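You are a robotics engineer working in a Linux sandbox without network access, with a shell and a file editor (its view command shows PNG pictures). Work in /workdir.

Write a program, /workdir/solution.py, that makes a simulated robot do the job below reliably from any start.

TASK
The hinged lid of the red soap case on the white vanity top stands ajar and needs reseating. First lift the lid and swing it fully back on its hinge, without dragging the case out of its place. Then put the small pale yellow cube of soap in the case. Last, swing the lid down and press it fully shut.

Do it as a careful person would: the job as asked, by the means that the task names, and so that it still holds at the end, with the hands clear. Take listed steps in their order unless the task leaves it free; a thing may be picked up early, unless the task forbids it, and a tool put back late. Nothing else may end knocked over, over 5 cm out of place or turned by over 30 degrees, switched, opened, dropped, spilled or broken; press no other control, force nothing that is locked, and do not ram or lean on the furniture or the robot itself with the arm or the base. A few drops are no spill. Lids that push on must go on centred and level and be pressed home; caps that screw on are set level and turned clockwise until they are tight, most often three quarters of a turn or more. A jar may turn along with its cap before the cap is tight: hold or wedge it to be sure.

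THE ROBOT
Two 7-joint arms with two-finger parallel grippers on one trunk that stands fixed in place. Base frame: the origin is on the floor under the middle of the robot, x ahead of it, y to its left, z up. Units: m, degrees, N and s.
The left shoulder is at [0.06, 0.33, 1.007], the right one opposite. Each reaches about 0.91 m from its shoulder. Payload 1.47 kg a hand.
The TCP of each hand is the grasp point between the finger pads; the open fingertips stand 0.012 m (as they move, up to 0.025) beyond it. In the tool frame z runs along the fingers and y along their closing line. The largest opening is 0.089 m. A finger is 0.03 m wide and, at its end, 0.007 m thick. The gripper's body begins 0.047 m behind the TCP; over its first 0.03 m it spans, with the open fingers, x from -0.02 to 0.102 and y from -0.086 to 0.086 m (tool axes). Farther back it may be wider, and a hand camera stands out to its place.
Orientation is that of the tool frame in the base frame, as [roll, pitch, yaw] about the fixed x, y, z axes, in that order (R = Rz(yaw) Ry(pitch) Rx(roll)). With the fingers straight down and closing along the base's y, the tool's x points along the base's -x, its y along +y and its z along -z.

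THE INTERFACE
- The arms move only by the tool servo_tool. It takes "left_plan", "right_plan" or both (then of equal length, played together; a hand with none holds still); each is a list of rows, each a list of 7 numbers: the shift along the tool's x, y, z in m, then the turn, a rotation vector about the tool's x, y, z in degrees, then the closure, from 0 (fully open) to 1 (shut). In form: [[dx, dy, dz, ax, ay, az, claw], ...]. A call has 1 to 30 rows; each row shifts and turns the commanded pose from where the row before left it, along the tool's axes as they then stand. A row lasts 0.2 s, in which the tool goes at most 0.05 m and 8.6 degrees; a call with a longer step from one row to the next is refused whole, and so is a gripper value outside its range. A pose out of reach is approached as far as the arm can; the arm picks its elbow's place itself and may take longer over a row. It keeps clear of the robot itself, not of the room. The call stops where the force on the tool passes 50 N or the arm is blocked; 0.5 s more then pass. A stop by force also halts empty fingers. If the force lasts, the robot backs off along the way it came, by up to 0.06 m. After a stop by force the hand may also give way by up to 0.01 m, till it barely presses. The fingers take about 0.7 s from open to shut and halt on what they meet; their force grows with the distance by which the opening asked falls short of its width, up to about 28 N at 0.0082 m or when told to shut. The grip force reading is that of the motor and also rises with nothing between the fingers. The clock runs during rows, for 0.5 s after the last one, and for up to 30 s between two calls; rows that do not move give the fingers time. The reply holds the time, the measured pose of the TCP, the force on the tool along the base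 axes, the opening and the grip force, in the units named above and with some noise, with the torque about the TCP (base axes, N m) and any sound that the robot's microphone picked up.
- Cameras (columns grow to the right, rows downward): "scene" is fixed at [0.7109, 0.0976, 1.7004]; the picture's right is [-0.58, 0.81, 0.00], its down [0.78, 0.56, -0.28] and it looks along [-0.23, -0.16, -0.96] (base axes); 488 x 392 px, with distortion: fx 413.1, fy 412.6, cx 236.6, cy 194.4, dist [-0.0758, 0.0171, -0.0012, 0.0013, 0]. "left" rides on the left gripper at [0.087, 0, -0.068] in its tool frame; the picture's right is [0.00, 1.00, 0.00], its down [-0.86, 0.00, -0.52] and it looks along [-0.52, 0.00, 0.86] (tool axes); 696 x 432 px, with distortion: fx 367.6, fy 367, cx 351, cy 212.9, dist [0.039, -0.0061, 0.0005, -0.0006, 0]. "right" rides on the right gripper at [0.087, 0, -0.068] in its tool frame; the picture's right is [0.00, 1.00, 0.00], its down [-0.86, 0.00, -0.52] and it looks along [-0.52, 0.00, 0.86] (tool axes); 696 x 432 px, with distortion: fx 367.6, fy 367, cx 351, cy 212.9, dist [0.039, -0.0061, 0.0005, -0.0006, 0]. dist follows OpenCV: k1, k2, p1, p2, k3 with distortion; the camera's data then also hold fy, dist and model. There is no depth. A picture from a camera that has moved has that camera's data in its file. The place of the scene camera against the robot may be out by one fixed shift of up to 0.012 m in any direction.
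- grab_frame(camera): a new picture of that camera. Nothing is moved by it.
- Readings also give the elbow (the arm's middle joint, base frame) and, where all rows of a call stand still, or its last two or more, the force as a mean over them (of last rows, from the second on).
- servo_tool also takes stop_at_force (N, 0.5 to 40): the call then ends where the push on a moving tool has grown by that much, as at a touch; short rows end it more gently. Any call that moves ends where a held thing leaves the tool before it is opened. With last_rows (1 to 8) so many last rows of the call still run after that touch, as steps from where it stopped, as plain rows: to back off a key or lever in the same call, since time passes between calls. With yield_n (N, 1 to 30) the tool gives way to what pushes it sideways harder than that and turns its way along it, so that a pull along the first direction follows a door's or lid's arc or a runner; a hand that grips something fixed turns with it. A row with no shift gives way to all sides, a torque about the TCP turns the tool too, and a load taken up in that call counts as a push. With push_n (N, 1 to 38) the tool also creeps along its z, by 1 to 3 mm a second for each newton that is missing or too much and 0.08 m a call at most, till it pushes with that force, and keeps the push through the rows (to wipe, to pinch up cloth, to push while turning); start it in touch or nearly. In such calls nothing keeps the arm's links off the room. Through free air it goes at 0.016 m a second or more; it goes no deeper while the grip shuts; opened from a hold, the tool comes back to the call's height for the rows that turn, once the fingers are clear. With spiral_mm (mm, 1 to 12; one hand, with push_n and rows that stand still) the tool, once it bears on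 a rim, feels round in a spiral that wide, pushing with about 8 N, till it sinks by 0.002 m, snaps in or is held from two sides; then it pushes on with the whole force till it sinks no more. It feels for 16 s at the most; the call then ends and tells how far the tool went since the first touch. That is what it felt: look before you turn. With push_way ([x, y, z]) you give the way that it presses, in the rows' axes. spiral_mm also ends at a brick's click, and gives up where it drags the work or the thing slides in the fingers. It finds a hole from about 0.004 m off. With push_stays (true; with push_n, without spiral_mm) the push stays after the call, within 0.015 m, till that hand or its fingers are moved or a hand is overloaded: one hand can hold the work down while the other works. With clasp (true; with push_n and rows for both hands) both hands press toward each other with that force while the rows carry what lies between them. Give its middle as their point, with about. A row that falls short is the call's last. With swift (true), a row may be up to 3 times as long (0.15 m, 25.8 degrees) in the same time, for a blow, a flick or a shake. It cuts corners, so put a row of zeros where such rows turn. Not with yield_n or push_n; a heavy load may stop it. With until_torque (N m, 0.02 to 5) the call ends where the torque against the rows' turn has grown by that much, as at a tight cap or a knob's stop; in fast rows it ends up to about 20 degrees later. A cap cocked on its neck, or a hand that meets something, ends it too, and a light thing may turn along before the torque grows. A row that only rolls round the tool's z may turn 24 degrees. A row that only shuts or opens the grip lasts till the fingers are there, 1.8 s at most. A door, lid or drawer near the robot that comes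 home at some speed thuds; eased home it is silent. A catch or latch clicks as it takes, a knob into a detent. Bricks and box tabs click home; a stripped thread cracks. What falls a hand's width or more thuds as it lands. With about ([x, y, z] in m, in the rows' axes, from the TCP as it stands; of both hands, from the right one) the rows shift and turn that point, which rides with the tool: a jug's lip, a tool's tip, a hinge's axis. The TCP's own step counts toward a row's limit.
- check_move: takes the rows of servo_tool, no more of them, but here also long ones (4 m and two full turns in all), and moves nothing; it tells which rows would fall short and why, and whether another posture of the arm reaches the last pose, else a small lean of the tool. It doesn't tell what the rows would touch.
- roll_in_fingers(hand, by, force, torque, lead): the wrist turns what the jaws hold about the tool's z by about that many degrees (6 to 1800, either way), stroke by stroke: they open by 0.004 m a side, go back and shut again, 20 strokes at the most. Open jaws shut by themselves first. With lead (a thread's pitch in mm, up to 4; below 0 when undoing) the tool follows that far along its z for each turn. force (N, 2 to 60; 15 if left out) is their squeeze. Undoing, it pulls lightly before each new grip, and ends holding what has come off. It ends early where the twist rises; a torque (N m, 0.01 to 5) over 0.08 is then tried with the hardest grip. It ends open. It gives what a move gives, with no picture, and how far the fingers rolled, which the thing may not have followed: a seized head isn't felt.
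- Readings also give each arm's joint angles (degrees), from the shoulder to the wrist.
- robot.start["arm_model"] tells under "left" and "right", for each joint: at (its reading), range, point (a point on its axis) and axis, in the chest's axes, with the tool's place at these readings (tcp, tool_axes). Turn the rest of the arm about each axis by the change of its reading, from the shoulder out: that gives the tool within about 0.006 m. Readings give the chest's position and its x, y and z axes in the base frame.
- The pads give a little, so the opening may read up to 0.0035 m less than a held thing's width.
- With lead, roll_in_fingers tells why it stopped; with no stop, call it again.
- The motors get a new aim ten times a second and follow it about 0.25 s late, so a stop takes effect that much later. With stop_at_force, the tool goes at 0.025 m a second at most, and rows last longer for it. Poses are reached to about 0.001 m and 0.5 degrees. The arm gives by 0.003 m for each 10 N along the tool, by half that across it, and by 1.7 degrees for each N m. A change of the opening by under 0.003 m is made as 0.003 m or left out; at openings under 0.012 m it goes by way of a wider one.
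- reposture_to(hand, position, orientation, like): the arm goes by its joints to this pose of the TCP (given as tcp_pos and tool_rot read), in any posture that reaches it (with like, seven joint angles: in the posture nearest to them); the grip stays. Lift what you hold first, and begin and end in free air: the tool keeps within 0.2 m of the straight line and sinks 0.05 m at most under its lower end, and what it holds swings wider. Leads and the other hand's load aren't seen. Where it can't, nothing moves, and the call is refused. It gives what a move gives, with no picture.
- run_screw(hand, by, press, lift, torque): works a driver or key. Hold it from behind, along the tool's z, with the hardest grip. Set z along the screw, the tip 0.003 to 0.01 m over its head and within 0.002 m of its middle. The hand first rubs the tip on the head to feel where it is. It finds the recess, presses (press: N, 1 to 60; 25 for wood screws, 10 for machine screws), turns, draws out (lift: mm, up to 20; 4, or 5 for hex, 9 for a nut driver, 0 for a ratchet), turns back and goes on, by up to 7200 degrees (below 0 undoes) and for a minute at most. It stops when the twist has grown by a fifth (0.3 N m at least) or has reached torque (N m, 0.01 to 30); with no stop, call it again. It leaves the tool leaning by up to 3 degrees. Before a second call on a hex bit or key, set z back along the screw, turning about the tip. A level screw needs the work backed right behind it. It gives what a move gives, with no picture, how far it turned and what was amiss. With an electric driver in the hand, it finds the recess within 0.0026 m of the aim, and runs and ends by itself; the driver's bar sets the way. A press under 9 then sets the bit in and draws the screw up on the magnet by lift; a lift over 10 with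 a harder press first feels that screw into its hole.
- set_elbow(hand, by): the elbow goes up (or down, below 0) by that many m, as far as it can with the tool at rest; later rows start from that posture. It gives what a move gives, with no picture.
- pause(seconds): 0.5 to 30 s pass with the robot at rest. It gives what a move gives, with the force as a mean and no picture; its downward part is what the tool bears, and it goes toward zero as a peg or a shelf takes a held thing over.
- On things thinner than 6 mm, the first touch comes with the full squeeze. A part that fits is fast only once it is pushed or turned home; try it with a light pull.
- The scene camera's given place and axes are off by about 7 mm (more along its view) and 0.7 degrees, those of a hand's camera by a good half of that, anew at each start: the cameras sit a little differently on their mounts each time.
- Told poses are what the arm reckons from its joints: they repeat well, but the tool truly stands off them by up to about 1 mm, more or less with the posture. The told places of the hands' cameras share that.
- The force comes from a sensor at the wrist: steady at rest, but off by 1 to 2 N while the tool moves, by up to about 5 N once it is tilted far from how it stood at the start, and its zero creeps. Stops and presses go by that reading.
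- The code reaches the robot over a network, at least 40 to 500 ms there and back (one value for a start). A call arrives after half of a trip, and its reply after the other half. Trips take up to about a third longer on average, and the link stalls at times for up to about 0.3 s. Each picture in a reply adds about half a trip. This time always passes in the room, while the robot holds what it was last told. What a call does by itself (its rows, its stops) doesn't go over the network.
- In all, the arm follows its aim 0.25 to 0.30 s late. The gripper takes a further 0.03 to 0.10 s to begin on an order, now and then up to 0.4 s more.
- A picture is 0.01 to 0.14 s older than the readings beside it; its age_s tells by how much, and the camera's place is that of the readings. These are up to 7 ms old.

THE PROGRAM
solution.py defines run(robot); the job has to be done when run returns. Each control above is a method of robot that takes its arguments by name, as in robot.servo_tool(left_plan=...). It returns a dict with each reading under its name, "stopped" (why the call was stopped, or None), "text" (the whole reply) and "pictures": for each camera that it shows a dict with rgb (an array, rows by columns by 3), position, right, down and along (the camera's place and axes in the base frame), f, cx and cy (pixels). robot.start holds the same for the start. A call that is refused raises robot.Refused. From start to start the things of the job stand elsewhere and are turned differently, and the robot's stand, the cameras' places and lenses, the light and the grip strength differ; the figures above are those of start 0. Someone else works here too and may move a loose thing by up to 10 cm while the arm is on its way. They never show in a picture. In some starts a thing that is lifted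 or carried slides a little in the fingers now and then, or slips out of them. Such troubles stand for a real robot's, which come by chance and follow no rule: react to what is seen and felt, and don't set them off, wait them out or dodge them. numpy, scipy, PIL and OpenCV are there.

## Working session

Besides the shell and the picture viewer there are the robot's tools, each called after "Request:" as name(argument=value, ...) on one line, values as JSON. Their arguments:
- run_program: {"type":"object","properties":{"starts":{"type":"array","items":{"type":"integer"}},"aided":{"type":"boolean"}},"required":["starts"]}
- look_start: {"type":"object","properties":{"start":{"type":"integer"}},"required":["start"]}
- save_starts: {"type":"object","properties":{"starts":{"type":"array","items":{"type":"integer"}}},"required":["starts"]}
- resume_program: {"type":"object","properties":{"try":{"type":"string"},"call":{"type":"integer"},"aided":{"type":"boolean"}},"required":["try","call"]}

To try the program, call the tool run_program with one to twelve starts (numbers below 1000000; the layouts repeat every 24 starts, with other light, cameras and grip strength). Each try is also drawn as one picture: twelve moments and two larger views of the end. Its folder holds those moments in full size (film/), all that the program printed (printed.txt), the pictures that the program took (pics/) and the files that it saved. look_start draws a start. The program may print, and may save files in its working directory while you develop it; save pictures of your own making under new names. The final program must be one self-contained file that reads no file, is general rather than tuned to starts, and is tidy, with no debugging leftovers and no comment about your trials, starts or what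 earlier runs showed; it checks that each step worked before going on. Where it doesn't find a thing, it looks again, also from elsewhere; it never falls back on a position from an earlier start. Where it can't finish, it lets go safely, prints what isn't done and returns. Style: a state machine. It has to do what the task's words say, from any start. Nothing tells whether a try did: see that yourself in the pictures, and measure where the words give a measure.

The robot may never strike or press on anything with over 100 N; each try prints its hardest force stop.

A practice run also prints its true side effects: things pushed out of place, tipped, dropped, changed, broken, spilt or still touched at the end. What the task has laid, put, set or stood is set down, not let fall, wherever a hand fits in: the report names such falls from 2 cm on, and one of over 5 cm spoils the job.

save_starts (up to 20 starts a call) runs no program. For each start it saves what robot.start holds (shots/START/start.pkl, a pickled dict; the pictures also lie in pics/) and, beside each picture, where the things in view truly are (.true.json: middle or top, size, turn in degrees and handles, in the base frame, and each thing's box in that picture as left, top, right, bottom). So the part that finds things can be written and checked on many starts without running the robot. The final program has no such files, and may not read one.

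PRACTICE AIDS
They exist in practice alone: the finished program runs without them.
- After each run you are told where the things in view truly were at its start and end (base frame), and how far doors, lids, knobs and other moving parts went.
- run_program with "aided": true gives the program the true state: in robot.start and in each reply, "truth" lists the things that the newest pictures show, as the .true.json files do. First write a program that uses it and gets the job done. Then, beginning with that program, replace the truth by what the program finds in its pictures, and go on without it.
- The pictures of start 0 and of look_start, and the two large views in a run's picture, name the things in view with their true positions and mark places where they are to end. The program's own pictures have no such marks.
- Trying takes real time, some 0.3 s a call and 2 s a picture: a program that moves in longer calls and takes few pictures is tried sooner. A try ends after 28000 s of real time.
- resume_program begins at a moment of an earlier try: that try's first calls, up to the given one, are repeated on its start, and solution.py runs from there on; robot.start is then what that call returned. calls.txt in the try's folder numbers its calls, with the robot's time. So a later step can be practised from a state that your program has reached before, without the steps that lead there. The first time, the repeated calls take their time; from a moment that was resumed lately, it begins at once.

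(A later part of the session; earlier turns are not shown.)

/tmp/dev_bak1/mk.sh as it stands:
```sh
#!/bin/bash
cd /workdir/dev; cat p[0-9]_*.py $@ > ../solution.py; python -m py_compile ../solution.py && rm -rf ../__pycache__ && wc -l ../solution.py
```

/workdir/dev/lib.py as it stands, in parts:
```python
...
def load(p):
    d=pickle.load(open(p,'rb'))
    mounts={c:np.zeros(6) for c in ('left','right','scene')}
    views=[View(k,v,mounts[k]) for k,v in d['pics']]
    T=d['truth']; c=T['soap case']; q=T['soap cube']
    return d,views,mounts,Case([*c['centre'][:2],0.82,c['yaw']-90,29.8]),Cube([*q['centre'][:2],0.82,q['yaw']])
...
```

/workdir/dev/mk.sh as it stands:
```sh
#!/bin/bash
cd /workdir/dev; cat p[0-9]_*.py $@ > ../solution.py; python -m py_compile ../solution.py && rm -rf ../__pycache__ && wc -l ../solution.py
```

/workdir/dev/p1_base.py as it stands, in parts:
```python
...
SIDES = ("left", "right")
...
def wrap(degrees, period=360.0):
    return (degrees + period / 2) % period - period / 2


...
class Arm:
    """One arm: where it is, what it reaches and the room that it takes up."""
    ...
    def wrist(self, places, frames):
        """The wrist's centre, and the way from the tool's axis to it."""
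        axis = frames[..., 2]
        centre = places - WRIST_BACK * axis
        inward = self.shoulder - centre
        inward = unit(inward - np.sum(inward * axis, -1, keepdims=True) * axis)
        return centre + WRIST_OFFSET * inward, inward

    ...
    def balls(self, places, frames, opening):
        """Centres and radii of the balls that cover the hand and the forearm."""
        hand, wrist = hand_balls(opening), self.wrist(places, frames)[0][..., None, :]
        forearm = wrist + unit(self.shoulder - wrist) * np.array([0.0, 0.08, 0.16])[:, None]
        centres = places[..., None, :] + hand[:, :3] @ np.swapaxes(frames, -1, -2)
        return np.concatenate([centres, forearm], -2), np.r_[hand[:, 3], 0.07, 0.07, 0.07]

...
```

```bash
cd /workdir && cat dev/p3_vision.py dev/p4_room.py
```

```text
# ------------------------------------------------------------------ seeing

WORK_SPACE = ((0.3, -0.7, 0.6), (1.0, 0.7, 1.1))
CASE_LEEWAY = (0.05, 0.05, 0.05, 60, 40)
CASE_DRIFT = (0.01, 0.01, 0.0003, 10, 30)
CUBE_LEEWAY = (0.02, 0.02, 0.0005, 45)


class View:
    """A picture freed of distortion. `mount` is the shift and turn by which its camera sits off."""

    def __init__(self, camera, picture, mount):
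        self.camera, self.mount = camera, mount
        self.position = np.array(picture["position"], float)
        self.axes = np.array([picture[name] for name in ("right", "down", "along")], float)
        self.focal = np.array([picture["f"], picture.get("fy", picture["f"])], float)
        self.centre = np.array([picture["cx"], picture["cy"]], float)
        lens = np.r_[np.c_[np.diag(self.focal), self.centre], [UP]]
        rgb = cv2.undistort(np.asarray(picture["rgb"], np.float32), lens, np.array(picture.get("dist", np.zeros(5))))
        self.rgb = cv2.GaussianBlur(rgb, (0, 0), 0.6)
        self.white = self._white()
        self.greyness = (self.rgb / self.white).min(2) / ((self.rgb / self.white).max(2) + 0.15)

    def _white(self):
        """The colour of the vanity top: that of the brighter and greyer pixels."""
        pixels = self.rgb[::4, ::4].reshape(-1, 3) + 1
        pixels = pixels[pixels.min(1) >= np.percentile(pixels.min(1), 60)]
        tint = pixels[:, 2] / pixels[:, 1]
        return np.median(pixels[tint >= np.percentile(tint, 30)], 0)

    def depth(self, points):
        return (points - self.position) @ self.axes[2]

    def project(self, points, nudge=0.0):
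        mount = self.mount + nudge
        local = (points - self.position) @ self.axes.T - mount[:3]
        local = local + np.cross(local, mount[3:])
        return self.centre + self.focal * local[..., :2] / np.maximum(local[..., 2:], 1e-3)

    def ray(self, pixel):
        local = np.r_[(pixel - self.centre) / self.focal, 1.0]
        return self.position + self.mount[:3] @ self.axes, unit((local - np.cross(local, self.mount[3:])) @ self.axes)

    def sample(self, layer, points):
        """What a layer of the picture holds where the points show; 0 outside the picture."""
        column, row = np.moveaxis(np.rint(self.project(points)).astype(int), -1, 0)
        inside = (column >= 0) & (column < layer.shape[1]) & (row >= 0) & (row < layer.shape[0])
        return np.where(inside, layer[row * inside, column * inside], 0)

    def bare_top(self, top):
        """The pixels that show wide, even stretches of white, such as the vanity top at its height."""
        light = np.log(cv2.GaussianBlur(self.rgb / self.white, (0, 0), 1.3) + 0.08)
        tint = np.abs(light - light.mean(2, keepdims=True)).max(2)
        ridges = np.abs(cv2.Laplacian(light, cv2.CV_32F, ksize=3).mean(2))
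        slopes = np.hypot(*np.gradient(light.mean(2)))
        even = (tint < 0.075) & (light.mean(2) > -0.9) & (slopes < 0.02) & (ridges < 0.012 + 4 * np.median(ridges))
        disc = cv2.getStructuringElement(cv2.MORPH_ELLIPSE, (9, 9))
        labels = cv2.connectedComponents(cv2.erode(even.astype(np.uint8), disc), connectivity=4)[1]
        rows, columns = np.indices(even.shape)
        fall = -(np.dstack([columns, rows]) - self.centre) / self.focal @ self.axes[:2, 2] - self.axes[2, 2]
        ground = ((self.position[2] - top) / self.focal[0]) ** 2 / np.maximum(fall, 0.3) ** 3
        wide = np.bincount(labels.ravel(), ground.ravel()) > 0.004
        return cv2.dilate((wide[labels] & (labels > 0)).astype(np.uint8), disc) > 0

    def silhouette(self, thing):
        mask = np.zeros(self.rgb.shape[:2], np.uint8)
        for part in thing.parts():
            if self.depth(part).min() > 0.02:
                cv2.fillConvexPoly(mask, cv2.convexHull(np.rint(self.project(part)).astype(np.int32)), 1)
        return mask > 0


class Patch:
    """A patch of a thing's colour in one view."""

    def __init__(self, view, contour, shade):
        self.view, self.contour, self.shade = view, contour[:, 0].astype(float), shade
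        moments = cv2.moments(contour)
        self.origin, self.sight = view.ray(np.array([moments["m10"], moments["m01"]]) / moments["m00"])
        self.spread = np.sqrt(moments["m00"]) / view.focal[0] * (self.sight @ view.axes[2]) ** 1.5

    @classmethod
    def all_in(cls, views, kind):
        patches = []
        for view in views:
            mask, shade = kind.paint(view)
            mask = cv2.morphologyEx(mask.astype(np.uint8), cv2.MORPH_CLOSE, np.ones((3, 3)))
            mask = cv2.morphologyEx(mask, cv2.MORPH_OPEN, np.ones((3, 3)))
            contours = cv2.findContours(mask, cv2.RETR_EXTERNAL, cv2.CHAIN_APPROX_NONE)[0]
            patches += [cls(view, contour, shade) for contour in contours if cv2.contourArea(contour) > 50]
        return patches

    def could_be(self, kind, point):
        """Whether it lies where, and is as large as, such a thing at that point would show."""
        reach = (point - self.origin) @ self.sight
        off = np.linalg.norm(self.origin + reach * self.sight - point)
        return off < 0.4 * kind.SEEN_WIDTH + 0.015 * reach and 0.6 < self.spread * reach / kind.SEEN_WIDTH < 1.45

    def at_height(self, height):
        return self.origin + self.sight * (height - self.origin[2]) / min(self.sight[2], -0.05)

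    def lies_on(self, thing):
        covered = ndimage.maximum_filter(self.view.silhouette(thing), 21)
        return covered[tuple(self.contour.astype(int).T[::-1])].mean() > 0.5

    def outline(self):
        """Where it borders on the vanity top, to a fraction of a pixel."""
        smooth = ndimage.gaussian_filter1d(self.contour, 2, axis=0, mode="wrap")
        outward = unit(np.roll(smooth, -1, 0) - np.roll(smooth, 1, 0))[:, ::-1] * [-1, 1]
        steps = np.arange(-3.5, 4.6, 0.5)
        across = smooth[:, None] + outward[:, None] * steps[:, None]
        shade = ndimage.map_coordinates(self.shade, [across[..., 1], across[..., 0]], order=1)
        rise = np.gradient(shade, axis=1)
        rise = np.maximum(rise - 0.5 * rise.max(1, keepdims=True), 0) + 1e-9
        points = smooth + outward * (rise @ steps / rise.sum(1) + 0.6)[:, None]
        beyond = ndimage.map_coordinates(self.view.greyness, [across[:, -1, 1], across[:, -1, 0]], order=1)
        points = points[(shade[:, -2:].mean(1) - shade[:, :2].mean(1) > 1) & (beyond > 0.55)]
        return points[::1 + len(points) // 150]


def crossing(patches):
    """The point nearest to the patches' lines of sight."""
    across = [np.eye(3) - np.outer(patch.sight, patch.sight) for patch in patches]
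    return np.linalg.solve(sum(across) + 1e-9 * np.eye(3), sum(a @ p.origin for a, p in zip(across, patches)))


def showing(patches, kind, point):
    """Of each view, the largest patch that could be such a thing at that point."""
    fitting = sorted((p for p in patches if p.could_be(kind, point)), key=lambda p: p.spread)
    return list({patch.view: patch for patch in fitting}.values())


Fit = namedtuple("Fit", "thing explained doubt mount_changes")


def misfit(pixels, sizes, points):
    """For outline points: their distance from the projected parts, and the edge that is nearest."""
    found, first = [], 0
    for size in sizes:
        start = first + cv2.convexHull(pixels[first:first + size].astype(np.float32), returnPoints=False)[:, 0]
        end, first = np.roll(start, -1), first + size
        normals = unit(pixels[end] - pixels[start])[:, ::-1] * [1, -1]
        distances = points @ normals.T - np.sum(pixels[start] * normals, 1)
        edge = distances.argmax(1)
        found.append(np.c_[distances.max(1), start[edge], end[edge], normals[edge]])
    found = np.array(found)
    found = found[found[..., 0].argmin(0), np.arange(len(points))]
    start, end = found[:, 1].astype(int), found[:, 2].astype(int)
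    edge = pixels[end] - pixels[start]
    share = np.clip(np.sum((points - pixels[start]) * edge, 1) / (np.sum(edge * edge, 1) + 1e-9), 0, 1)
    return found[:, 0], start, end, share, found[:, 3:]


def fit(guess, outlines, leeway, calibrate=False, rounds=10):
    """Move a thing, within its leeway, till its silhouettes lie on the outlines, each a view and its points.

    With `calibrate` the cameras' mounts may give too.
    """
    kind, count = type(guess), len(guess.pose)
    mounts = {view.camera: view.mount for view, _ in outlines if calibrate}
    slots = {camera: slice(count + 6 * k, count + 6 * k + 6) for k, camera in enumerate(mounts)}
    stiffness = np.concatenate([leeway] + [np.repeat(MOUNT_PLAY[camera], 3) for camera in mounts]) ** -2.0
    spent = np.concatenate([np.zeros(count), *mounts.values()])
    change, step = np.zeros(len(spent)), 1e-5
    for tolerance in np.geomspace(8.0, 1.0, rounds):
        pose = guess.pose + change[:count]
        parts = kind(pose).parts()
        corners, sizes = np.vstack(parts), [len(part) for part in parts]
        moved = np.array([np.vstack(kind(pose + nudge).parts()) for nudge in step * np.eye(count)])
        normal, pull, misses = np.diag(stiffness), -stiffness * (spent + change), []
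        for view, points in outlines:
            nudge = change[slots[view.camera]] if calibrate else 0.0
            pixels = view.project(corners, nudge)
            miss, start, end, share, normals = misfit(pixels, sizes, points)
            rates = np.zeros((len(change), *pixels.shape))
            rates[:count] = view.project(moved, nudge) - pixels
            if calibrate:
                rates[slots[view.camera]] = [view.project(corners, nudge + d) - pixels for d in step * np.eye(6)]
            slope = np.sum((rates[:, start] + share[:, None] * (rates[:, end] - rates[:, start])) * normals, -1) / step
            weight = 8 / len(points) / (1 + (miss / tolerance) ** 2)
            normal += (slope * weight) @ slope.T
            pull += (slope * weight) @ miss
            misses.append(miss)
        change += np.linalg.solve(normal, pull)
    return Fit(kind(guess.pose + change[:count]), np.mean(np.exp(-(np.concatenate(misses or [[np.inf]]) / 2.0) ** 2)),
               np.sqrt(np.diag(np.linalg.inv(normal)))[:count], {c: change[slot] for c, slot in slots.items()})


def outlines_of(patches):
    traced = [(patch.view, patch.outline()) for patch in patches]
    return [(view, points) for view, points in traced if len(points) >= 15]


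def sightings(patches, kind, points):
    """Groups of patches that could be one such thing at one of the points, the largest group first."""
    groups = []
    for group in sorted((showing(patches, kind, point) for point in points), key=len, reverse=True):
        if len(group) >= 2 and not any(set(group) & set(other) for other in groups):
            groups.append(group)
    return groups


def case_sightings(views):
    patches = Patch.all_in(views, Case)
    points = [crossing(pair) for pair in combinations(patches, 2) if pair[0].sight @ pair[1].sight < 0.98]
    points = [point for point in points if box_distance(point, *WORK_SPACE) < 0]
    return [group for group in sightings(patches, Case, points) if len(group) >= 3]


def locate_case(views):
    """The fit of the case and of the cameras' mounts to the views, or None if they do not show it."""
    for group in case_sightings(views)[:3]:
        outlines, middle = outlines_of(group), crossing(group)
        if len(outlines) < 3:
            continue
        guesses = [Case([*(middle - Case([0, 0, 0, heading, lid]).middle), heading, lid])
                   for heading, lid in product(range(0, 360, 45), (5, 35, 80, 125))]
        rough = max((fit(guess, outlines, CASE_LEEWAY, True, 6) for guess in guesses), key=lambda f: f.explained)
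        found = fit(rough.thing, outlines, CASE_LEEWAY, True, 12)
        if found.explained > 0.65:
            return found
    return None


def locate_cubes(views, top, least_explained=0.5):
    """What could be the cube on a top at that height, the likeliest first."""
    patches, found = Patch.all_in(views, Cube), []
    for group in sightings(patches, Cube, [patch.at_height(top + CUBE_HEIGHT / 2) for patch in patches]):
        outlines = outlines_of(group)
        middle = np.mean([patch.at_height(top + CUBE_HEIGHT / 2) for patch in group], 0)
        if len(outlines) >= 2 and box_distance(middle, *WORK_SPACE) < 0:
            fits = [fit(Cube([*middle[:2], top, heading]), outlines, CUBE_LEEWAY) for heading in (0, 30, 60)]
            best = max(fits, key=lambda f: f.explained)
            if best.explained >= least_explained:
                found.append((-len(outlines) * best.explained, best.thing))
    return ranked(found)


def outlines_on(thing, views):
    """The outlines in views that should show a thing about where it was."""
    return outlines_of([patch for patch in Patch.all_in(views, type(thing)) if patch.lies_on(thing)])


def shows_cube(view, cube):
    """Whether the view has the cube's colour all over the core of where it should be."""
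    core = cube.world(np.transpose(grid(*[np.linspace(-0.007, 0.007, 3)] * 3)) + CUBE_HEIGHT / 2 * UP)
    return view.sample(Cube.paint(view)[0], core).mean() > 0.8


def shows_soap_inside(views, case):
    """Whether two views or more show something like the cube lying on the floor of the case."""
    patches = Patch.all_in(views, Cube)
    points = [patch.at_height(case.foot[2] + CASE_FLOOR + 0.7 * CUBE_HEIGHT) for patch in patches]
    inside = [point for point in points if case.beyond_rim(case.local(point)) < -0.01]
    return any(crossing(group)[2] < case.foot[2] + CASE_HEIGHT + 0.005 for group in sightings(patches, Cube, inside))


class Clutter:
    """The room that other things take up: all that no picture shows to be free."""

    CELL, TALLEST = 0.006, 0.24

    def __init__(self, top):
        self.top, self.origin = top, np.array([0.36, -0.66, top])
        shape = np.ceil(np.array([0.66, 1.32, self.TALLEST]) / self.CELL).astype(int)
        self.cells = (self.origin + self.CELL * np.moveaxis(np.indices(shape), 0, -1)).astype(np.float32)
        self.free = np.zeros(shape, bool)
        self.looks, self.bare = np.zeros(shape[:2]), np.zeros(shape[:2])
        self.room, self.ground, self.front = np.zeros(shape), np.zeros(shape[:2]), self.origin[0]

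    def add(self, view, things):
        """Clear what the view sees through on the way to the bare top or to one of the things."""
        bare = view.bare_top(self.top)
        self.looks += view.sample(view.rgb.max(2) > 0.2 * view.white.max(), self.cells[:, :, 0])
        self.bare += view.sample(bare, self.cells[:, :, 0])
        sight = np.where(bare, np.inf, 0.0)
        for thing in things:
            shown = ndimage.binary_dilation(thing.paint(view)[0] & view.silhouette(thing), iterations=5)
            sight[shown & ~bare] = view.depth(thing.middle)
        unknown = ~self.free
        depth = view.depth(self.cells[unknown])
        self.free[unknown] = (depth > 0.02) & (depth < view.sample(sight, self.cells[unknown]))

    def settle(self, things):
        """Keep what stands on the vanity, other than the things, and measure the room round it."""
        labels, _ = ndimage.label(ndimage.binary_opening((self.bare > 0.6 * self.looks) & (self.bare > 1), iterations=2))
        widest = labels == 1 + np.bincount(labels.ravel(), minlength=2)[1:].argmax()
        front = np.percentile([row.argmax() for row in widest.T if row.any()] or [0], 25)
        taken = ~self.free
        taken[:int(front)] = False
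        self.front = self.origin[0] + self.CELL * front
        for thing in things:
            taken[taken] = ~thing.holds(self.cells[taken])
        taken &= ndimage.binary_dilation(taken[:, :, 1], iterations=3)[..., None]
        for level in range(1, taken.shape[2]):
            taken[:, :, level] &= ndimage.binary_dilation(ndimage.binary_opening(taken[:, :, level - 1], np.ones((2, 2))))
        self.room = ndimage.distance_transform_edt(~taken, self.CELL)
        self.ground = ndimage.distance_transform_edt(widest, self.CELL)

    def distance(self, points):
        """How far points are from the clutter."""
        index = (points - self.origin) / self.CELL
        inside = np.clip(index, 0, np.array(self.room.shape) - 1)
        room = ndimage.map_coordinates(self.room, np.moveaxis(inside, -1, 0), order=1)
        return np.hypot(room, self.CELL * np.linalg.norm(index - inside, axis=-1))

    def bare_round(self, points):
        """How far the top is seen to be bare all round the points."""
        return ndimage.map_coordinates(self.ground, ((points - self.origin) / self.CELL).T[:2], order=1)
```

```bash
cd /workdir && cat dev/dbg.py dev/relayout.py dev/t_log.py dev/t_sheet.py dev/t_rand.py dev/t_brk.py dev/mkworlds.py; ls /tmp/worlds.pkl; ls runs | tail -20
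```

```text
# ---------------- development only
import pickle, time as _time
_log={'T':{}, 'pics':[], 't':0, 'n':0}
class _Spy:
    def __init__(s,r): s._r=r; s.start=r.start; s.Refused=r.Refused
    def __getattr__(s,n):
        f=getattr(s._r,n)
        def g(**k):
            r=f(**k); _log['n']+=1
            for t in r.get('truth') or []: _log['T'][t['name']]=t
            _log['t']=r.get('t',_log['t'])
            if n=='grab_frame': _log['pics'].append((_log.get('state'),k['camera'],r['pictures'][k['camera']],dict(_log['T'])))
            ex=[x for x in r['text'].split('\n') if x and not x.startswith(('left_','right_','chest','t:')) and 'joints allow' not in x]
            for h in SIDES:
                e=r.get(h+'_elbow')
                if e and e[2]<1.03 and e[0]>0.33: print('   elbow',h,e)
            if n=='check_move':
                if 'fall short' in r['text']: print('   chk',r['text'][:5],r['text'].split('(',1)[1].split(';')[0][:40])
            elif n=='servo_tool':
                h='left' if 'left_plan' in k else 'right'
                if VERBOSE and 'stop_at_force' in k or 'push_n' in k and (ex or abs(r[h+'_ft_force'][2]-k['push_n'])>3) or ex and max(abs(x) for x in k[h+'_plan'][-1][:3])>0.0011 or ex and 'FORCE' not in ' '.join(ex).replace('the force on the tool changed','FORCE'): print('   #%d'%_log['n'],h[0],round(k.get('push_n',0),1),k.get('stop_at_force',''),'F',r[h+'_ft_force'],'z',r[h+'_tcp_pos'][2],' '.join(ex).replace('the force on the tool changed by as much as was asked','FORCE').split('; the commanded')[0][:130])
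            return r
        return g
VERBOSE=False
def _true():
    T=_log['T']
    if 'soap case' not in T: return None
    c=T['soap case']; return Case([*c['centre'][:2],0.82,c['yaw']-90,T['soap case lid']['now']])
def _err(c):
    t=_true()
    if t is None: return '%.3f %.3f %.3f h%.0f lid%.1f'%tuple(c.pose),
    d=c.pose-t.pose; d[3]=wrap(d[3]); return np.round(d*[1e3,1e3,1e3,1,1],1).tolist(),float(t.lid)
def _desc(a):
    z=a.frame[:,2]; x=a.frame[:,0]
    return '%s%s %.2f t%.0f h%.0f c%.0f'%(a.arm.side[0],'*' if a.opening>0.08 else '',a.cost,np.degrees(np.arccos(min(1,-z[2]))),np.degrees(np.arctan2(z[1],z[0])),np.degrees(np.arctan2(x[1],x[0])))
_ns=Job.next_step
def _next(s):
    st=_ns(s); print('#%d t%.0f'%(_log['n'],_log['t']),_err(s.case),st.name); _log['state']=st.name; return st
Job.next_step=_next
_ch=Job.choose
def _choose(s,o):
    a=_ch(s,o)
    if len(a)>1 or a[0].cost>0.8: print('  plan',*[_desc(x) for x in a],sep=' | ')
    return a
Job.choose=_choose
_fit=fit
def fit(thing,o,leeway,*a,**k):
    f=_fit(thing,o,leeway,*a,**k)
    if leeway is CASE_DRIFT and (f.explained<0.55 or f.thing.shift_from(thing)>0.004): print('   track %.2f %.1f'%(f.explained,1e3*f.thing.shift_from(thing)))
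    return f
_fs=Job.feel_for_stop
def _ffs(s,sw):
    n=_log['n']; _fs(s,sw); print('   stop at %.1f after %d calls'%(1e3*(sw.arm.place-sw.places[-5])@s.case.lid_axes(130)[:,2],_log['n']-n))
Job.feel_for_stop=_ffs
def run(robot):
    try: Job(_Spy(robot)).run()
    finally:
        print('end t%.0f calls %d pics %d cpu %.0f'%(_log['t'],_log['n'],len(_log['pics']),_time.process_time()))
        pickle.dump(dict(pics=_log['pics'],start={k:v for k,v in robot.start.items() if k!='pictures'}),open('log.pkl','wb'))
TARGET={(0.65,-0.075):-42,(0.65,0.128):31,(0.633,0.164):32,(0.706,-0.04):-44,(0.734,0.031):14,(0.624,0.161):40,(0.686,-0.11):-45,(0.721,0.064):13,(0.671,0.273):5,(0.543,0.096):180,(0.726,0.254):62}
class _R:
    def __init__(s,r,start): s._r=r; s.start=start; s.Refused=r.Refused
    def __getattr__(s,n): return getattr(s._r,n)
def run(robot):
    spy=_Spy(robot); j=Job(spy); j.stand_back(); j.survey(); j.open_lid(); j.take_stock()
    want=min(TARGET.items(),key=lambda kv:np.linalg.norm(j.case.foot[:2]-kv[0]))[1]
    for _ in range(6):
        c=j.case; d=wrap(want-c.heading)
        if abs(d)<4: break
        opts=[]
        for dd in (d,d/2,d/3):
            for arm,SG in product(j.arms,(1,-1)):
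                for h in (0,180):
                    for tilt in (0,12,24,32) if h else (0,-12,-24,-32):
                        F=tool_frame(c.heading+h,tilt*SG); p=c.world([0.0,0,0.019])-0.016*F[:,2]
                        poses=[(p+z*UP,F) for z in (0.10,0.05,0,0.006)]
                        for t in np.linspace(0,1,7)[1:]:
                            R=turn('z',dd*t); poses.append((c.foot+R@(p-c.foot)+0.006*UP,R@F))
                        poses+=[(poses[-1][0]+z*UP,poses[-1][1]) for z in (-0.006,0.05,0.10)]
                        P,Fs=(np.array(x) for x in zip(*poses)); cc,rr=arm.balls(P,Fs,FULL_OPENING)
                        sp=arm.spare_reach(P,Fs).min(); room=(j.clutter.distance(cc)-rr).min()
                        if sp>0 and room>0.002 and (c.lid_distance(cc[:3],130)-rr).min()>0.002: opts.append((abs(tilt)/50-abs(dd)/10-min(sp,0.03)*10,(arm,poses,dd)))
        for arm,poses,dd in ranked(opts):
            arm.grip=0.05
            if j.route(arm,poses[0],poses[1:]): break
        else: print('cannot turn'); break
        j.travel(arm,poses[0]); j.body.arrive(arm,poses[1:3],GENTLE); j.body.set_grip(arm,0.085)
        j.body.feel(arm,poses[3:-2],GENTLE); j.body.set_grip(arm,0.05); j.body.arrive(arm,poses[-2:],GENTLE)
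        j.case=Case([*c.foot,c.heading+dd,c.lid]); j.retire(arm); j.survey()
    j.swing_lid(30.5); j.take_stock()
    print('=== turned',_true().pose,'call',_log['n'])
    last=spy.pause(seconds=0.5); start=dict(robot.start); start.update(last)
    Job.find_soap=lambda s: State.DONE
    try: Job(_R(spy,start)).run()
    finally:
        print('end',_true().pose)
        pickle.dump(dict(pics=_log['pics'],start={k:v for k,v in robot.start.items() if k!='pictures'}),open('log.pkl','wb'))
from lib import *
import sys
d=pickle.load(open('/workdir/runs/%s/log.pkl'%sys.argv[1],'rb')); last=None
for i,(st,cam,p,T) in enumerate(d['pics']):
    c=T['soap case']; q=T.get('soap cube',{}); k=(c['centre'],c['yaw'],c['tilt'],T['soap case lid']['now'],q.get('centre'),q.get('yaw'))
    if k!=last: print(i,st,cam,k)
    last=k
from lib import *
import sys
d=pickle.load(open('/workdir/runs/%s/log.pkl'%sys.argv[1],'rb'))
idx=[int(a) for a in sys.argv[2:]]
ims=[]
for i in idx:
    st,cam,p,T=d['pics'][i]
    im=cv2.resize(np.asarray(p['rgb'])[...,::-1].copy(),(520,324))
    cv2.putText(im,'%d %s %s'%(i,st,cam),(5,20),0,0.6,(0,255,0),2); ims.append(im)
while len(ims)%3: ims.append(ims[0]*0)
cv2.imwrite('/workdir/view/sheet.png',np.vstack([np.hstack(ims[k:k+3]) for k in range(0,len(ims),3)]))
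from lib import *
import sys
from multiprocessing import Pool
W=pickle.load(open('/tmp/worlds.pkl','rb'))
def one(job):
    s,h=job; w=W[s]
    arms=[Arm(x,w['start']) for x in SIDES]
    case=Case(w['case']); case=Case([*case.foot,case.heading+h,30])
    C=Clutter(case.foot[2]); C.room,C.ground,C.front=w['room'],w['ground'],w['front']
    out=[]
    for c,ang in ((case,np.linspace(30,130,11)),(case.with_lid(130),np.linspace(130,38,11))):
        P=Planner(arms,c,C).hold_and_swing(ang)
        if P:
            cost,(a,b)=min(P,key=lambda x:x[0]); out.append('%.2f(h%.2f s%.2f)'%(cost,a.cost,b.cost))
        else: out.append('NONE')
    P=Planner(arms,case.with_lid(37),C).presses(); out.append('%.2f'%min(p.cost for p in P) if P else 'NONE')
    return s,np.round(case.foot[:2],2).tolist(),round(wrap(case.heading)),out
jobs=[(s,h) for s in eval(sys.argv[1]) for h in eval(sys.argv[2])]
with Pool(2) as p:
    for r in p.imap(one,jobs): print(*r,flush=True)
from lib import *
import sys
from multiprocessing import Pool
W=pickle.load(open('/tmp/worlds.pkl','rb'))
HARD=[(2,32),(4,-42),(6,-93),(6,42),(8,40),(9,-31),(9,14),(9,59),(10,31),(14,-44),(0,13),(0,58),(5,17),(5,62),(19,5),(19,50),(21,-45),(19,95),(19,-130),(7,180)]
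def desc(a,case,C,angles,hold):
    z=a.frame[:,2]; x=a.frame[:,0]
    c,r=a.arm.balls(a.places,a.frame,a.opening)
    s='%s%s c%.2f t%.0f h%.0f reach%.0f clut%.0f top%.0f'%(a.arm.side[0],'*'*(a.opening>0),a.cost,np.degrees(np.arccos(min(1,-z[2]))),np.degrees(np.arctan2(z[1],z[0])),1e3*a.arm.spare_reach(a.places[2:],a.frame).min(),1e3*(C.distance(c)-r).min(),1e3*(c[...,2]-r-C.top).min())
    if hold: s+=' lid%.0f'%(1e3*(case.lid_distance(c[2:4],min(angles))-r).min())+' at%s'%np.round(1e3*case.local(a.places[-1]+z*0.024)[:2])
    return s
def one(job):
    s,h=job; w=W[s]
    arms=[Arm(x,w['start']) for x in SIDES]
    case=Case(w['case']); case=Case([*case.foot,h,30])
    C=Clutter(case.foot[2]); C.room,C.ground,C.front=w['room'],w['ground'],w['front']
    out=''
    for c,ang in ((case,np.linspace(30,130,11)),(case.with_lid(130),np.linspace(130,38,11))):
        t=time.process_time(); PL=Planner(arms,c,C); P=PL.hold_and_swing(ang); t=time.process_time()-t
        if P:
            cost,(a,b)=min(P,key=lambda x:x[0])
            out+=' %.2f'%cost+((' [%s | %s]'%(desc(a,c,C,ang,1),desc(b,c,C,ang,0))) if cost>1.5 and len(sys.argv)>1 else '')
        else: out+=' NONE'+str([(len(PL.holds(a,ang)),len(PL.swings(a,ang,0.)),len(PL.swings(a,ang,FULL_OPENING))) for a in arms])
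    return s,np.round(case.foot[:2],2).tolist(),h,out,'%.0fs'%t
with Pool(2) as p:
    for r in p.imap(one,HARD): print(*r,flush=True)
from lib import *
W={}
for s in surveys():
    d,views,case,cube,C=world(s)
    W[s]=dict(start=d['start'],case=case.pose,cube=cube.pose,room=C.room.astype(np.float32),ground=C.ground,front=C.front)
pickle.dump(W,open('/tmp/worlds.pkl','wb'))
/tmp/worlds.pkl
020_start4
021_start24
021_start26
021_start29
021_start30
021_start32
021_start34
021_start38
021_start43
021_start44
021_start47
022_start10
022_start14
022_start2
022_start4
022_start9
023_start10
023_start2
023_start4
023_start8
```

```bash
cd /workdir && cat runs/023_start4/printed.txt | tail -30; tail -25 runs/023_start4/calls.txt | cut -c1-400; ls runs/023_start4 runs/023_start4/film; cat dev/lib.py
```

```text
#35 t66 ([0.2, 0.4, 3.5, 0.2, -0.5], 29.8) OPEN_LID
  plan | l 0.76 t50 h-80 c19 | r* 0.20 t48 h-31 c-173
   #49 r 0  F [-0.2, 0.0, 0.3] z 0.9774 right hand out of reach, approached as far as the arm can: row 2 (row 2: the arm would meet the other arm; short by 0.007 m and 0.
Traceback (most recent call last):
  File "solution.py", line 1415, in run
    spy=_Spy(robot); j=Job(spy); j.stand_back(); j.survey(); j.open_lid(); j.take_stock()
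                                                             ~~~~~~~~~~^^
  File "solution.py", line 1089, in open_lid
    self.swing_lid(LID_STOP)
    ~~~~~~~~~~~~~~^^^^^^^^^^
  File "solution.py", line 1316, in swing_lid
    self.hover(swing)
    ~~~~~~~~~~^^^^^^^
  File "solution.py", line 1273, in hover
    self.body.arrive(action.arm, [second], GENTLE)
    ~~~~~~~~~~~~~~~~^^^^^^^^^^^^^^^^^^^^^^^^^^^^^^
  File "solution.py", line 951, in arrive
    self.move(arm, poses + poses[-1:] * 2, step)
    ~~~~~~~~~^^^^^^^^^^^^^^^^^^^^^^^^^^^^^^^^^^^
  File "solution.py", line 947, in move
    raise Setback(f"the {arm.side} hand did not get through: {stopped}")
<run_path>.Setback: the right hand did not get through: it fell short
25 48.5 s servo_tool
26 48.6 s grab_frame
27 49.1 s check_move
28 53.6 s servo_tool
29 53.8 s grab_frame
30 54.3 s check_move
31 58.7 s servo_tool
32 58.9 s grab_frame
33 59.5 s check_move
34 64.3 s servo_tool
35 65.7 s reposture_to
36 78.4 s check_move
37 79.2 s check_move
38 79.8 s check_move
39 85.7 s servo_tool
40 87.6 s servo_tool
41 87.7 s grab_frame
42 87.9 s grab_frame
43 88.2 s grab_frame
44 92.0 s servo_tool
45 95.1 s servo_tool
46 95.8 s check_move
47 102.7 s servo_tool
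48 104.2 s servo_tool
49 105.2 s servo_tool
runs/023_start4:
calls.txt
film
film.png
pics
printed.txt
solution.py

runs/023_start4/film:
00_0s.png
01_17s.png
02_20s.png
03_31s.png
04_36s.png
05_48s.png
06_54s.png
07_64s.png
08_78s.png
09_88s.png
10_95s.png
11_105s.png
import glob,pickle,time,os
_parts=sorted(glob.glob('/workdir/dev/p[0-9]_*.py'))
exec(compile(''.join(open(p).read() for p in _parts),'sol','exec'))
def surveys():
    out={}
    for p in sorted(glob.glob('/workdir/runs/01[01]_start*/survey.pkl')):
        out[int(p.split('start')[1].split('/')[0])]=p
    return dict(sorted(out.items()))
def load(p):
    d=pickle.load(open(p,'rb'))
    mounts={c:np.zeros(6) for c in ('left','right','scene')}
    views=[View(k,v,mounts[k]) for k,v in d['pics']]
    T=d['truth']; c=T['soap case']; q=T['soap cube']
    return d,views,mounts,Case([*c['centre'][:2],0.82,c['yaw']-90,29.8]),Cube([*q['centre'][:2],0.82,q['yaw']])
def world(s,cubeviews=True):
    d,views,mounts,tc,tq=load(surveys()[s])
    O=outlines_of(showing(Patch.all_in(views[3:],Case),Case,tc.middle))
    r=fit(tc,O,[.05,.05,.05,60,40],True,12)
    for c,ch in r.mount_changes.items(): mounts[c]+=ch
    case=r.thing; cube=Cube([*tq.foot[:2],case.foot[2],tq.heading])
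    C=Clutter(case.foot[2])
    for v in views[4:]: C.add(v,[case,cube] if cubeviews else [case])
    C.settle([case,cube] if cubeviews else [case])
    return d,views,case,cube,C
def heightmap(C,things,Z=3):
    h=((C.room==0)*np.arange(1,C.room.shape[2]+1)).max(2)*C.CELL
    im=cv2.applyColorMap(np.clip(h/0.2*255,0,255).astype(np.uint8),cv2.COLORMAP_TURBO); im[h==0]=255
    im=cv2.resize(im,None,fx=Z,fy=Z,interpolation=cv2.INTER_NEAREST)
    for t in things:
        for p in t.parts():
            cv2.polylines(im,[cv2.convexHull((((p-C.origin)/C.CELL+.5)[:,1::-1]*Z).astype(np.int32))],True,(0,0,255),1)
    return im
```

View /workdir/runs/023_start4/film/11_105s.png

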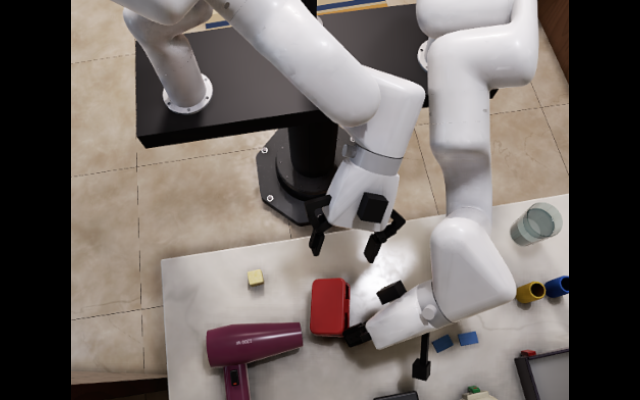

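```bash
cd /workdir && cat > dev/dbg3.py <<'EOF'

def run(robot):
    s=robot.start
    arms=[Arm(x,s) for x in SIDES]
    B=[a.balls(a.place,a.frame,a.opening) for a in arms]
    G=cdist(B[0][0],B[1][0])-B[0][1][:,None]-B[1][1]
    i,j=np.unravel_index(G.argmin(),G.shape); print('gap',G.min(),i,j,G.shape)
    print(np.round(G[-6:,-6:],3))
    for a in arms:
        m=s['arm_model'][a.side]; q=np.array(s[a.side+'_joint angles']); R=np.eye(3); t=np.zeros(3); P=[]
        for k in range(7):
            p=R@np.array(m['point'][k])+t; P.append(p+s['chest position'])
            ax=R@np.array(m['axis'][k]); D=Rotation.from_rotvec(ax*(q[k]-m['at'][k]),degrees=True).as_matrix()
            R=D@R; t=D@(t-p)+p
        print(a.side,q,'tcp',a.place,R@np.array(m['tcp'])+t+s['chest position']); print(np.round(P,3)); print('model wrist',a.wrist(a.place,a.frame)[0],'elbow',s[a.side+'_elbow'])
EOF
dev/mk.sh dbg3.py
```

```text
1363 ../solution.py
```

Request:
resume_program(try="023_start4", call=49, aided=true)

```text
start 4: the program ran to its end; ended at 105 s after 0 calls; force stops 0; side effects: soap case is still touched; picture: runs/024_start4/film.png
truly, at the start (base frame, m): soap case lid middle [0.649, -0.082, 0.875], turned to 29.8 degrees (shut 0.0, open 130.0); soap cube middle [0.57, -0.208, 0.832], turned -86.0 degrees; soap case middle [0.65, -0.075, 0.836], turned 168.0 degrees; drinking glass middle [0.569, 0.34, 0.868], turned -90.0 degrees
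truly, at the end (base frame, m): soap case lid middle [0.65, -0.083, 0.875], turned to 29.7 degrees (shut 0.0, open 130.0); soap cube middle [0.57, -0.208, 0.832], turned -86.0 degrees; soap case middle [0.652, -0.076, 0.836], turned 168.0 degrees; mosquito mat middle [0.749, 0.12, 0.822], turned -75.0 degrees; battery charger middle [0.871, 0.01, 0.856], turned -90.0 degrees; hair dryer middle [0.749, -0.221, 0.852], turned -90.0 degrees; mosquito mat middle [0.749, 0.17, 0.822], turned -90.0 degrees; vanity top right drawer middle [0.732, -0.101, 0.66], slid to 0.0 (shut 0.0, open 0.362); hair dryer switch middle [0.744, -0.262, 0.872], turned to -9.0 degrees (shut -9.0, open 9.0); charger contact lid middle [0.923, 0.01, 0.927], turned to 100.0 degrees (shut 0.0, open 100.0); vaporiser switch middle [0.836, 0.15, 0.84], turned to -9.0 degrees (shut -9.0, open 9.0); mosquito vaporiser middle [0.887, 0.15, 0.842], turned -90.0 degrees; hair dryer cord middle [0.967, -0.177, 0.851]; roller heater switch middle [0.794, 0.265, 0.845], turned to -9.0 degrees (shut -9.0, open 9.0); hair roller middle [0.689, 0.3, 0.851], turned -90.0 degrees; battery charger plug middle [1.046, 0.01, 0.99], turned -90.0 degrees
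truly, parts that move: soap case lid turns from 0 (shut) to 130 (open) degrees: 29.8 at the start, 29.7 to 29.8 on the way, 29.7 at the end; toothbrush button slides from 0 (shut) to 3 (open) mm: -0 at the start, -0 to -0 on the way, -0 at the end; charger contact lid turns from 0 (shut) to 100 (open) degrees: 100 at the start, 100 to 100 on the way, 100 at the end; vaporiser switch turns from -9 (shut) to 9 (open) degrees: -9 at the start, -9 to -9 on the way, -9 at the end; roller heater switch turns from -9 (shut) to 9 (open) degrees: -9 at the start, -9 to -9 on the way, -9 at the end; hair dryer switch turns from -9 (shut) to 9 (open) degrees: -9 at the start, -9 to -9 on the way, -9 at the end; vanity top right drawer slides from 0 (shut) to 362 (open) mm: 0 at the start, 0 to 0 on the way, 0 at the end
gap 0.027248680174500856 74 55 (77, 77)
[[0.155 0.189 0.222 0.243 0.301 0.364]
 [0.152 0.182 0.212 0.24  0.303 0.371]
 [0.155 0.18  0.205 0.24  0.308 0.379]
 [0.085 0.109 0.134 0.165 0.231 0.301]
 [0.067 0.08  0.098 0.128 0.193 0.263]
 [0.082 0.082 0.089 0.111 0.171 0.239]]
left [ 38.6  51.9 -29.6  74.4  85.1  60.6  -2.7] tcp [ 0.7077 -0.0395  0.8698] [ 0.70783135 -0.03917332  0.87011887]
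[[0.06  0.33  1.007]
 [0.06  0.33  1.007]
 [0.24  0.186 1.188]
 [0.278 0.189 1.152]
 [0.605 0.123 1.043]
 [0.605 0.123 1.043]
 [0.688 0.075 0.966]]
model wrist [0.6018992  0.15113383 1.00854413] elbow [0.2779, 0.189, 1.1519]
right [ 20.7  15.8  24.9 107.7 -63.9  62.2 -98. ] tcp [ 0.5762 -0.0463  0.9775] [ 0.57604476 -0.04563962  0.97761704]
[[ 0.06  -0.33   1.007]
 [ 0.06  -0.33   1.007]
 [ 0.134 -0.302  1.289]
 [ 0.169 -0.265  1.276]
 [ 0.395 -0.022  1.16 ]
 [ 0.395 -0.022  1.16 ]
 [ 0.48   0.011  1.077]]
model wrist [ 0.36658393 -0.00550202  1.12303909] elbow [0.1701, -0.265, 1.2759]
```

```bash
cd /workdir/dev && python - <<'EOF'
from lib import *
W=pickle.load(open('/tmp/worlds.pkl','rb'))
for s,w in W.items(): print(s,np.round(w['case'][:3],3),round(wrap(w['case'][3]-180)),np.round(w['cube'][:2],3),round(w['front'],3), np.round(w['start']['chest position'],3))
EOF
```

```text
0 [0.722 0.064 0.821] 58 [ 0.619 -0.097] 0.51 [-0.     0.     1.007]
1 [0.561 0.028 0.821] 79 [0.615 0.15 ] 0.504 [-0.    -0.     1.007]
2 [0.633 0.164 0.823] -73 [ 0.74  -0.029] 0.51 [0.    0.    1.007]
3 [0.609 0.063 0.819] 175 [ 0.604 -0.025] 0.504 [0.    0.    1.007]
4 [ 0.65  -0.075  0.824] -102 [ 0.57  -0.208] 0.51 [-0.     0.     1.007]
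5 [0.725 0.253 0.823] -73 [ 0.572 -0.044] 0.558 [-0.     0.     1.007]
6 [0.557 0.233 0.822] -63 [ 0.541 -0.235] 0.504 [-0.     0.     1.007]
7 [0.542 0.095 0.821] 90 [0.588 0.195] 0.504 [ 0.    -0.     1.007]
8 [0.624 0.161 0.82 ] -20 [ 0.629 -0.011] 0.558 [ 0.    -0.     1.007]
9 [0.733 0.03  0.821] -46 [ 0.564 -0.214] 0.504 [-0.     0.     1.007]
10 [0.65  0.128 0.822] 151 [ 0.567 -0.236] 0.51 [0.    0.    1.007]
11 [0.643 0.164 0.819] -86 [0.67  0.068] 0.558 [ 0.    -0.     1.007]
12 [0.542 0.147 0.82 ] 102 [ 0.786 -0.006] 0.504 [-0.    -0.     1.007]
13 [0.633 0.086 0.821] 162 [0.777 0.071] 0.504 [ 0.    -0.     1.007]
14 [ 0.705 -0.04   0.822] -104 [0.775 0.086] 0.504 [-0.    -0.     1.007]
19 [0.671 0.272 0.82 ] -85 [ 0.526 -0.053] 0.504 [-0.    -0.     1.007]
20 [0.545 0.081 0.823] 52 [0.538 0.174] 0.504 [-0.     0.     1.007]
21 [ 0.686 -0.111  0.82 ] -45 [ 0.735 -0.016] 0.51 [ 0.    -0.     1.007]
22 [ 0.623 -0.062  0.821] 156 [0.657 0.151] 0.51 [0.    0.    1.007]
23 [0.624 0.123 0.818] 170 [0.55 0.24] 0.504 [ 0.    -0.     1.007]
```

```bash
cd /workdir && cat runs/023_start2/printed.txt | cut -c1-200; echo; cat runs/023_start10/printed.txt | cut -c1-200
```

```text
#35 t76 ([1.2, 0.4, 1.7, 0.5, 0.7], 29.8) OPEN_LID
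  plan | r 0.26 t65 h0 c90 | l 0.00 t10 h-72 c108
   stop at 1.5 after 1 calls
#82 t194 ([1.0, 0.3, 1.8, 0.8, 1.6], 130.0) FIND_SOAP
#121 t283 ([1.8, 0.6, 2.5, -0.0, 0.4], 130.0) FIND_SOAP
  plan | l 0.33 t19 h-97 c42 | r 0.07 t45 h76 c31
#167 t387 ([1.6, -0.0, 2.2, 0.1, -1.4], 28.3) OPEN_LID
=== turned [ 0.631  0.163  0.82  31.    28.3  ] call 167
#201 t449 ([1.9, 0.2, 1.5, 0.2, 1.4], 28.3) OPEN_LID
  plan | l 1.32 t19 h-82 c57 | r* 2.09 t31 h104 c-53
   track 0.48 3.0
   stop at 10.4 after 1 calls
   track 0.39 14.9
Setback in checking the case: the case or its lid is not where it should be
#279 t618 ([1.5, 0.9, 1.7, 0.3, 1.2], 32.3) OPEN_LID
  plan | l 0.44 t19 h-82 c57 | r* 0.92 t31 h102 c-56
   track 0.51 3.0
   stop at 6.1 after 1 calls
   track 0.84 6.9
#324 t726 ([2.0, -0.1, 1.8, 0.2, 0.7], 130.0) FIND_SOAP
Done: the lid was swung back, the soap is in the case and the lid is shut.
end [  0.614   0.154   0.82   26.    130.   ]

#35 t64 ([-0.1, 0.3, 1.3, -0.3, 1.1], 29.8) OPEN_LID
  plan | r 0.28 t57 h75 c-15 | l* 0.18 t0 h151 c61
   stop at 1.8 after 1 calls
#81 t161 ([-0.6, 0.2, 0.9, 0.2, 0.7], 130.0) FIND_SOAP
#119 t231 ([-0.1, 0.8, 1.9, -0.3, 0.6], 130.0) FIND_SOAP
  plan | l 1.51 t12 h-60 c-150 | r 0.07 t45 h78 c33
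#164 t323 ([-0.2, 0.7, 2.0, -0.4, 0.7], 28.4) OPEN_LID
=== turned [ 0.649  0.129  0.82  33.    28.4  ] call 164
#198 t372 ([-0.0, 0.9, 1.4, -0.4, 0.7], 28.4) OPEN_LID
  plan | l 2.11 t12 h-45 c-135 | r* 2.85 t31 h106 c-52
   stop at 7.3 after 1 calls
   track 0.87 10.7
#243 t465 ([-0.0, 0.7, 1.4, -0.3, -0.0], 130.0) FIND_SOAP
Done: the lid was swung back, the soap is in the case and the lid is shut.
end [  0.644   0.13    0.82   27.    130.   ]
```

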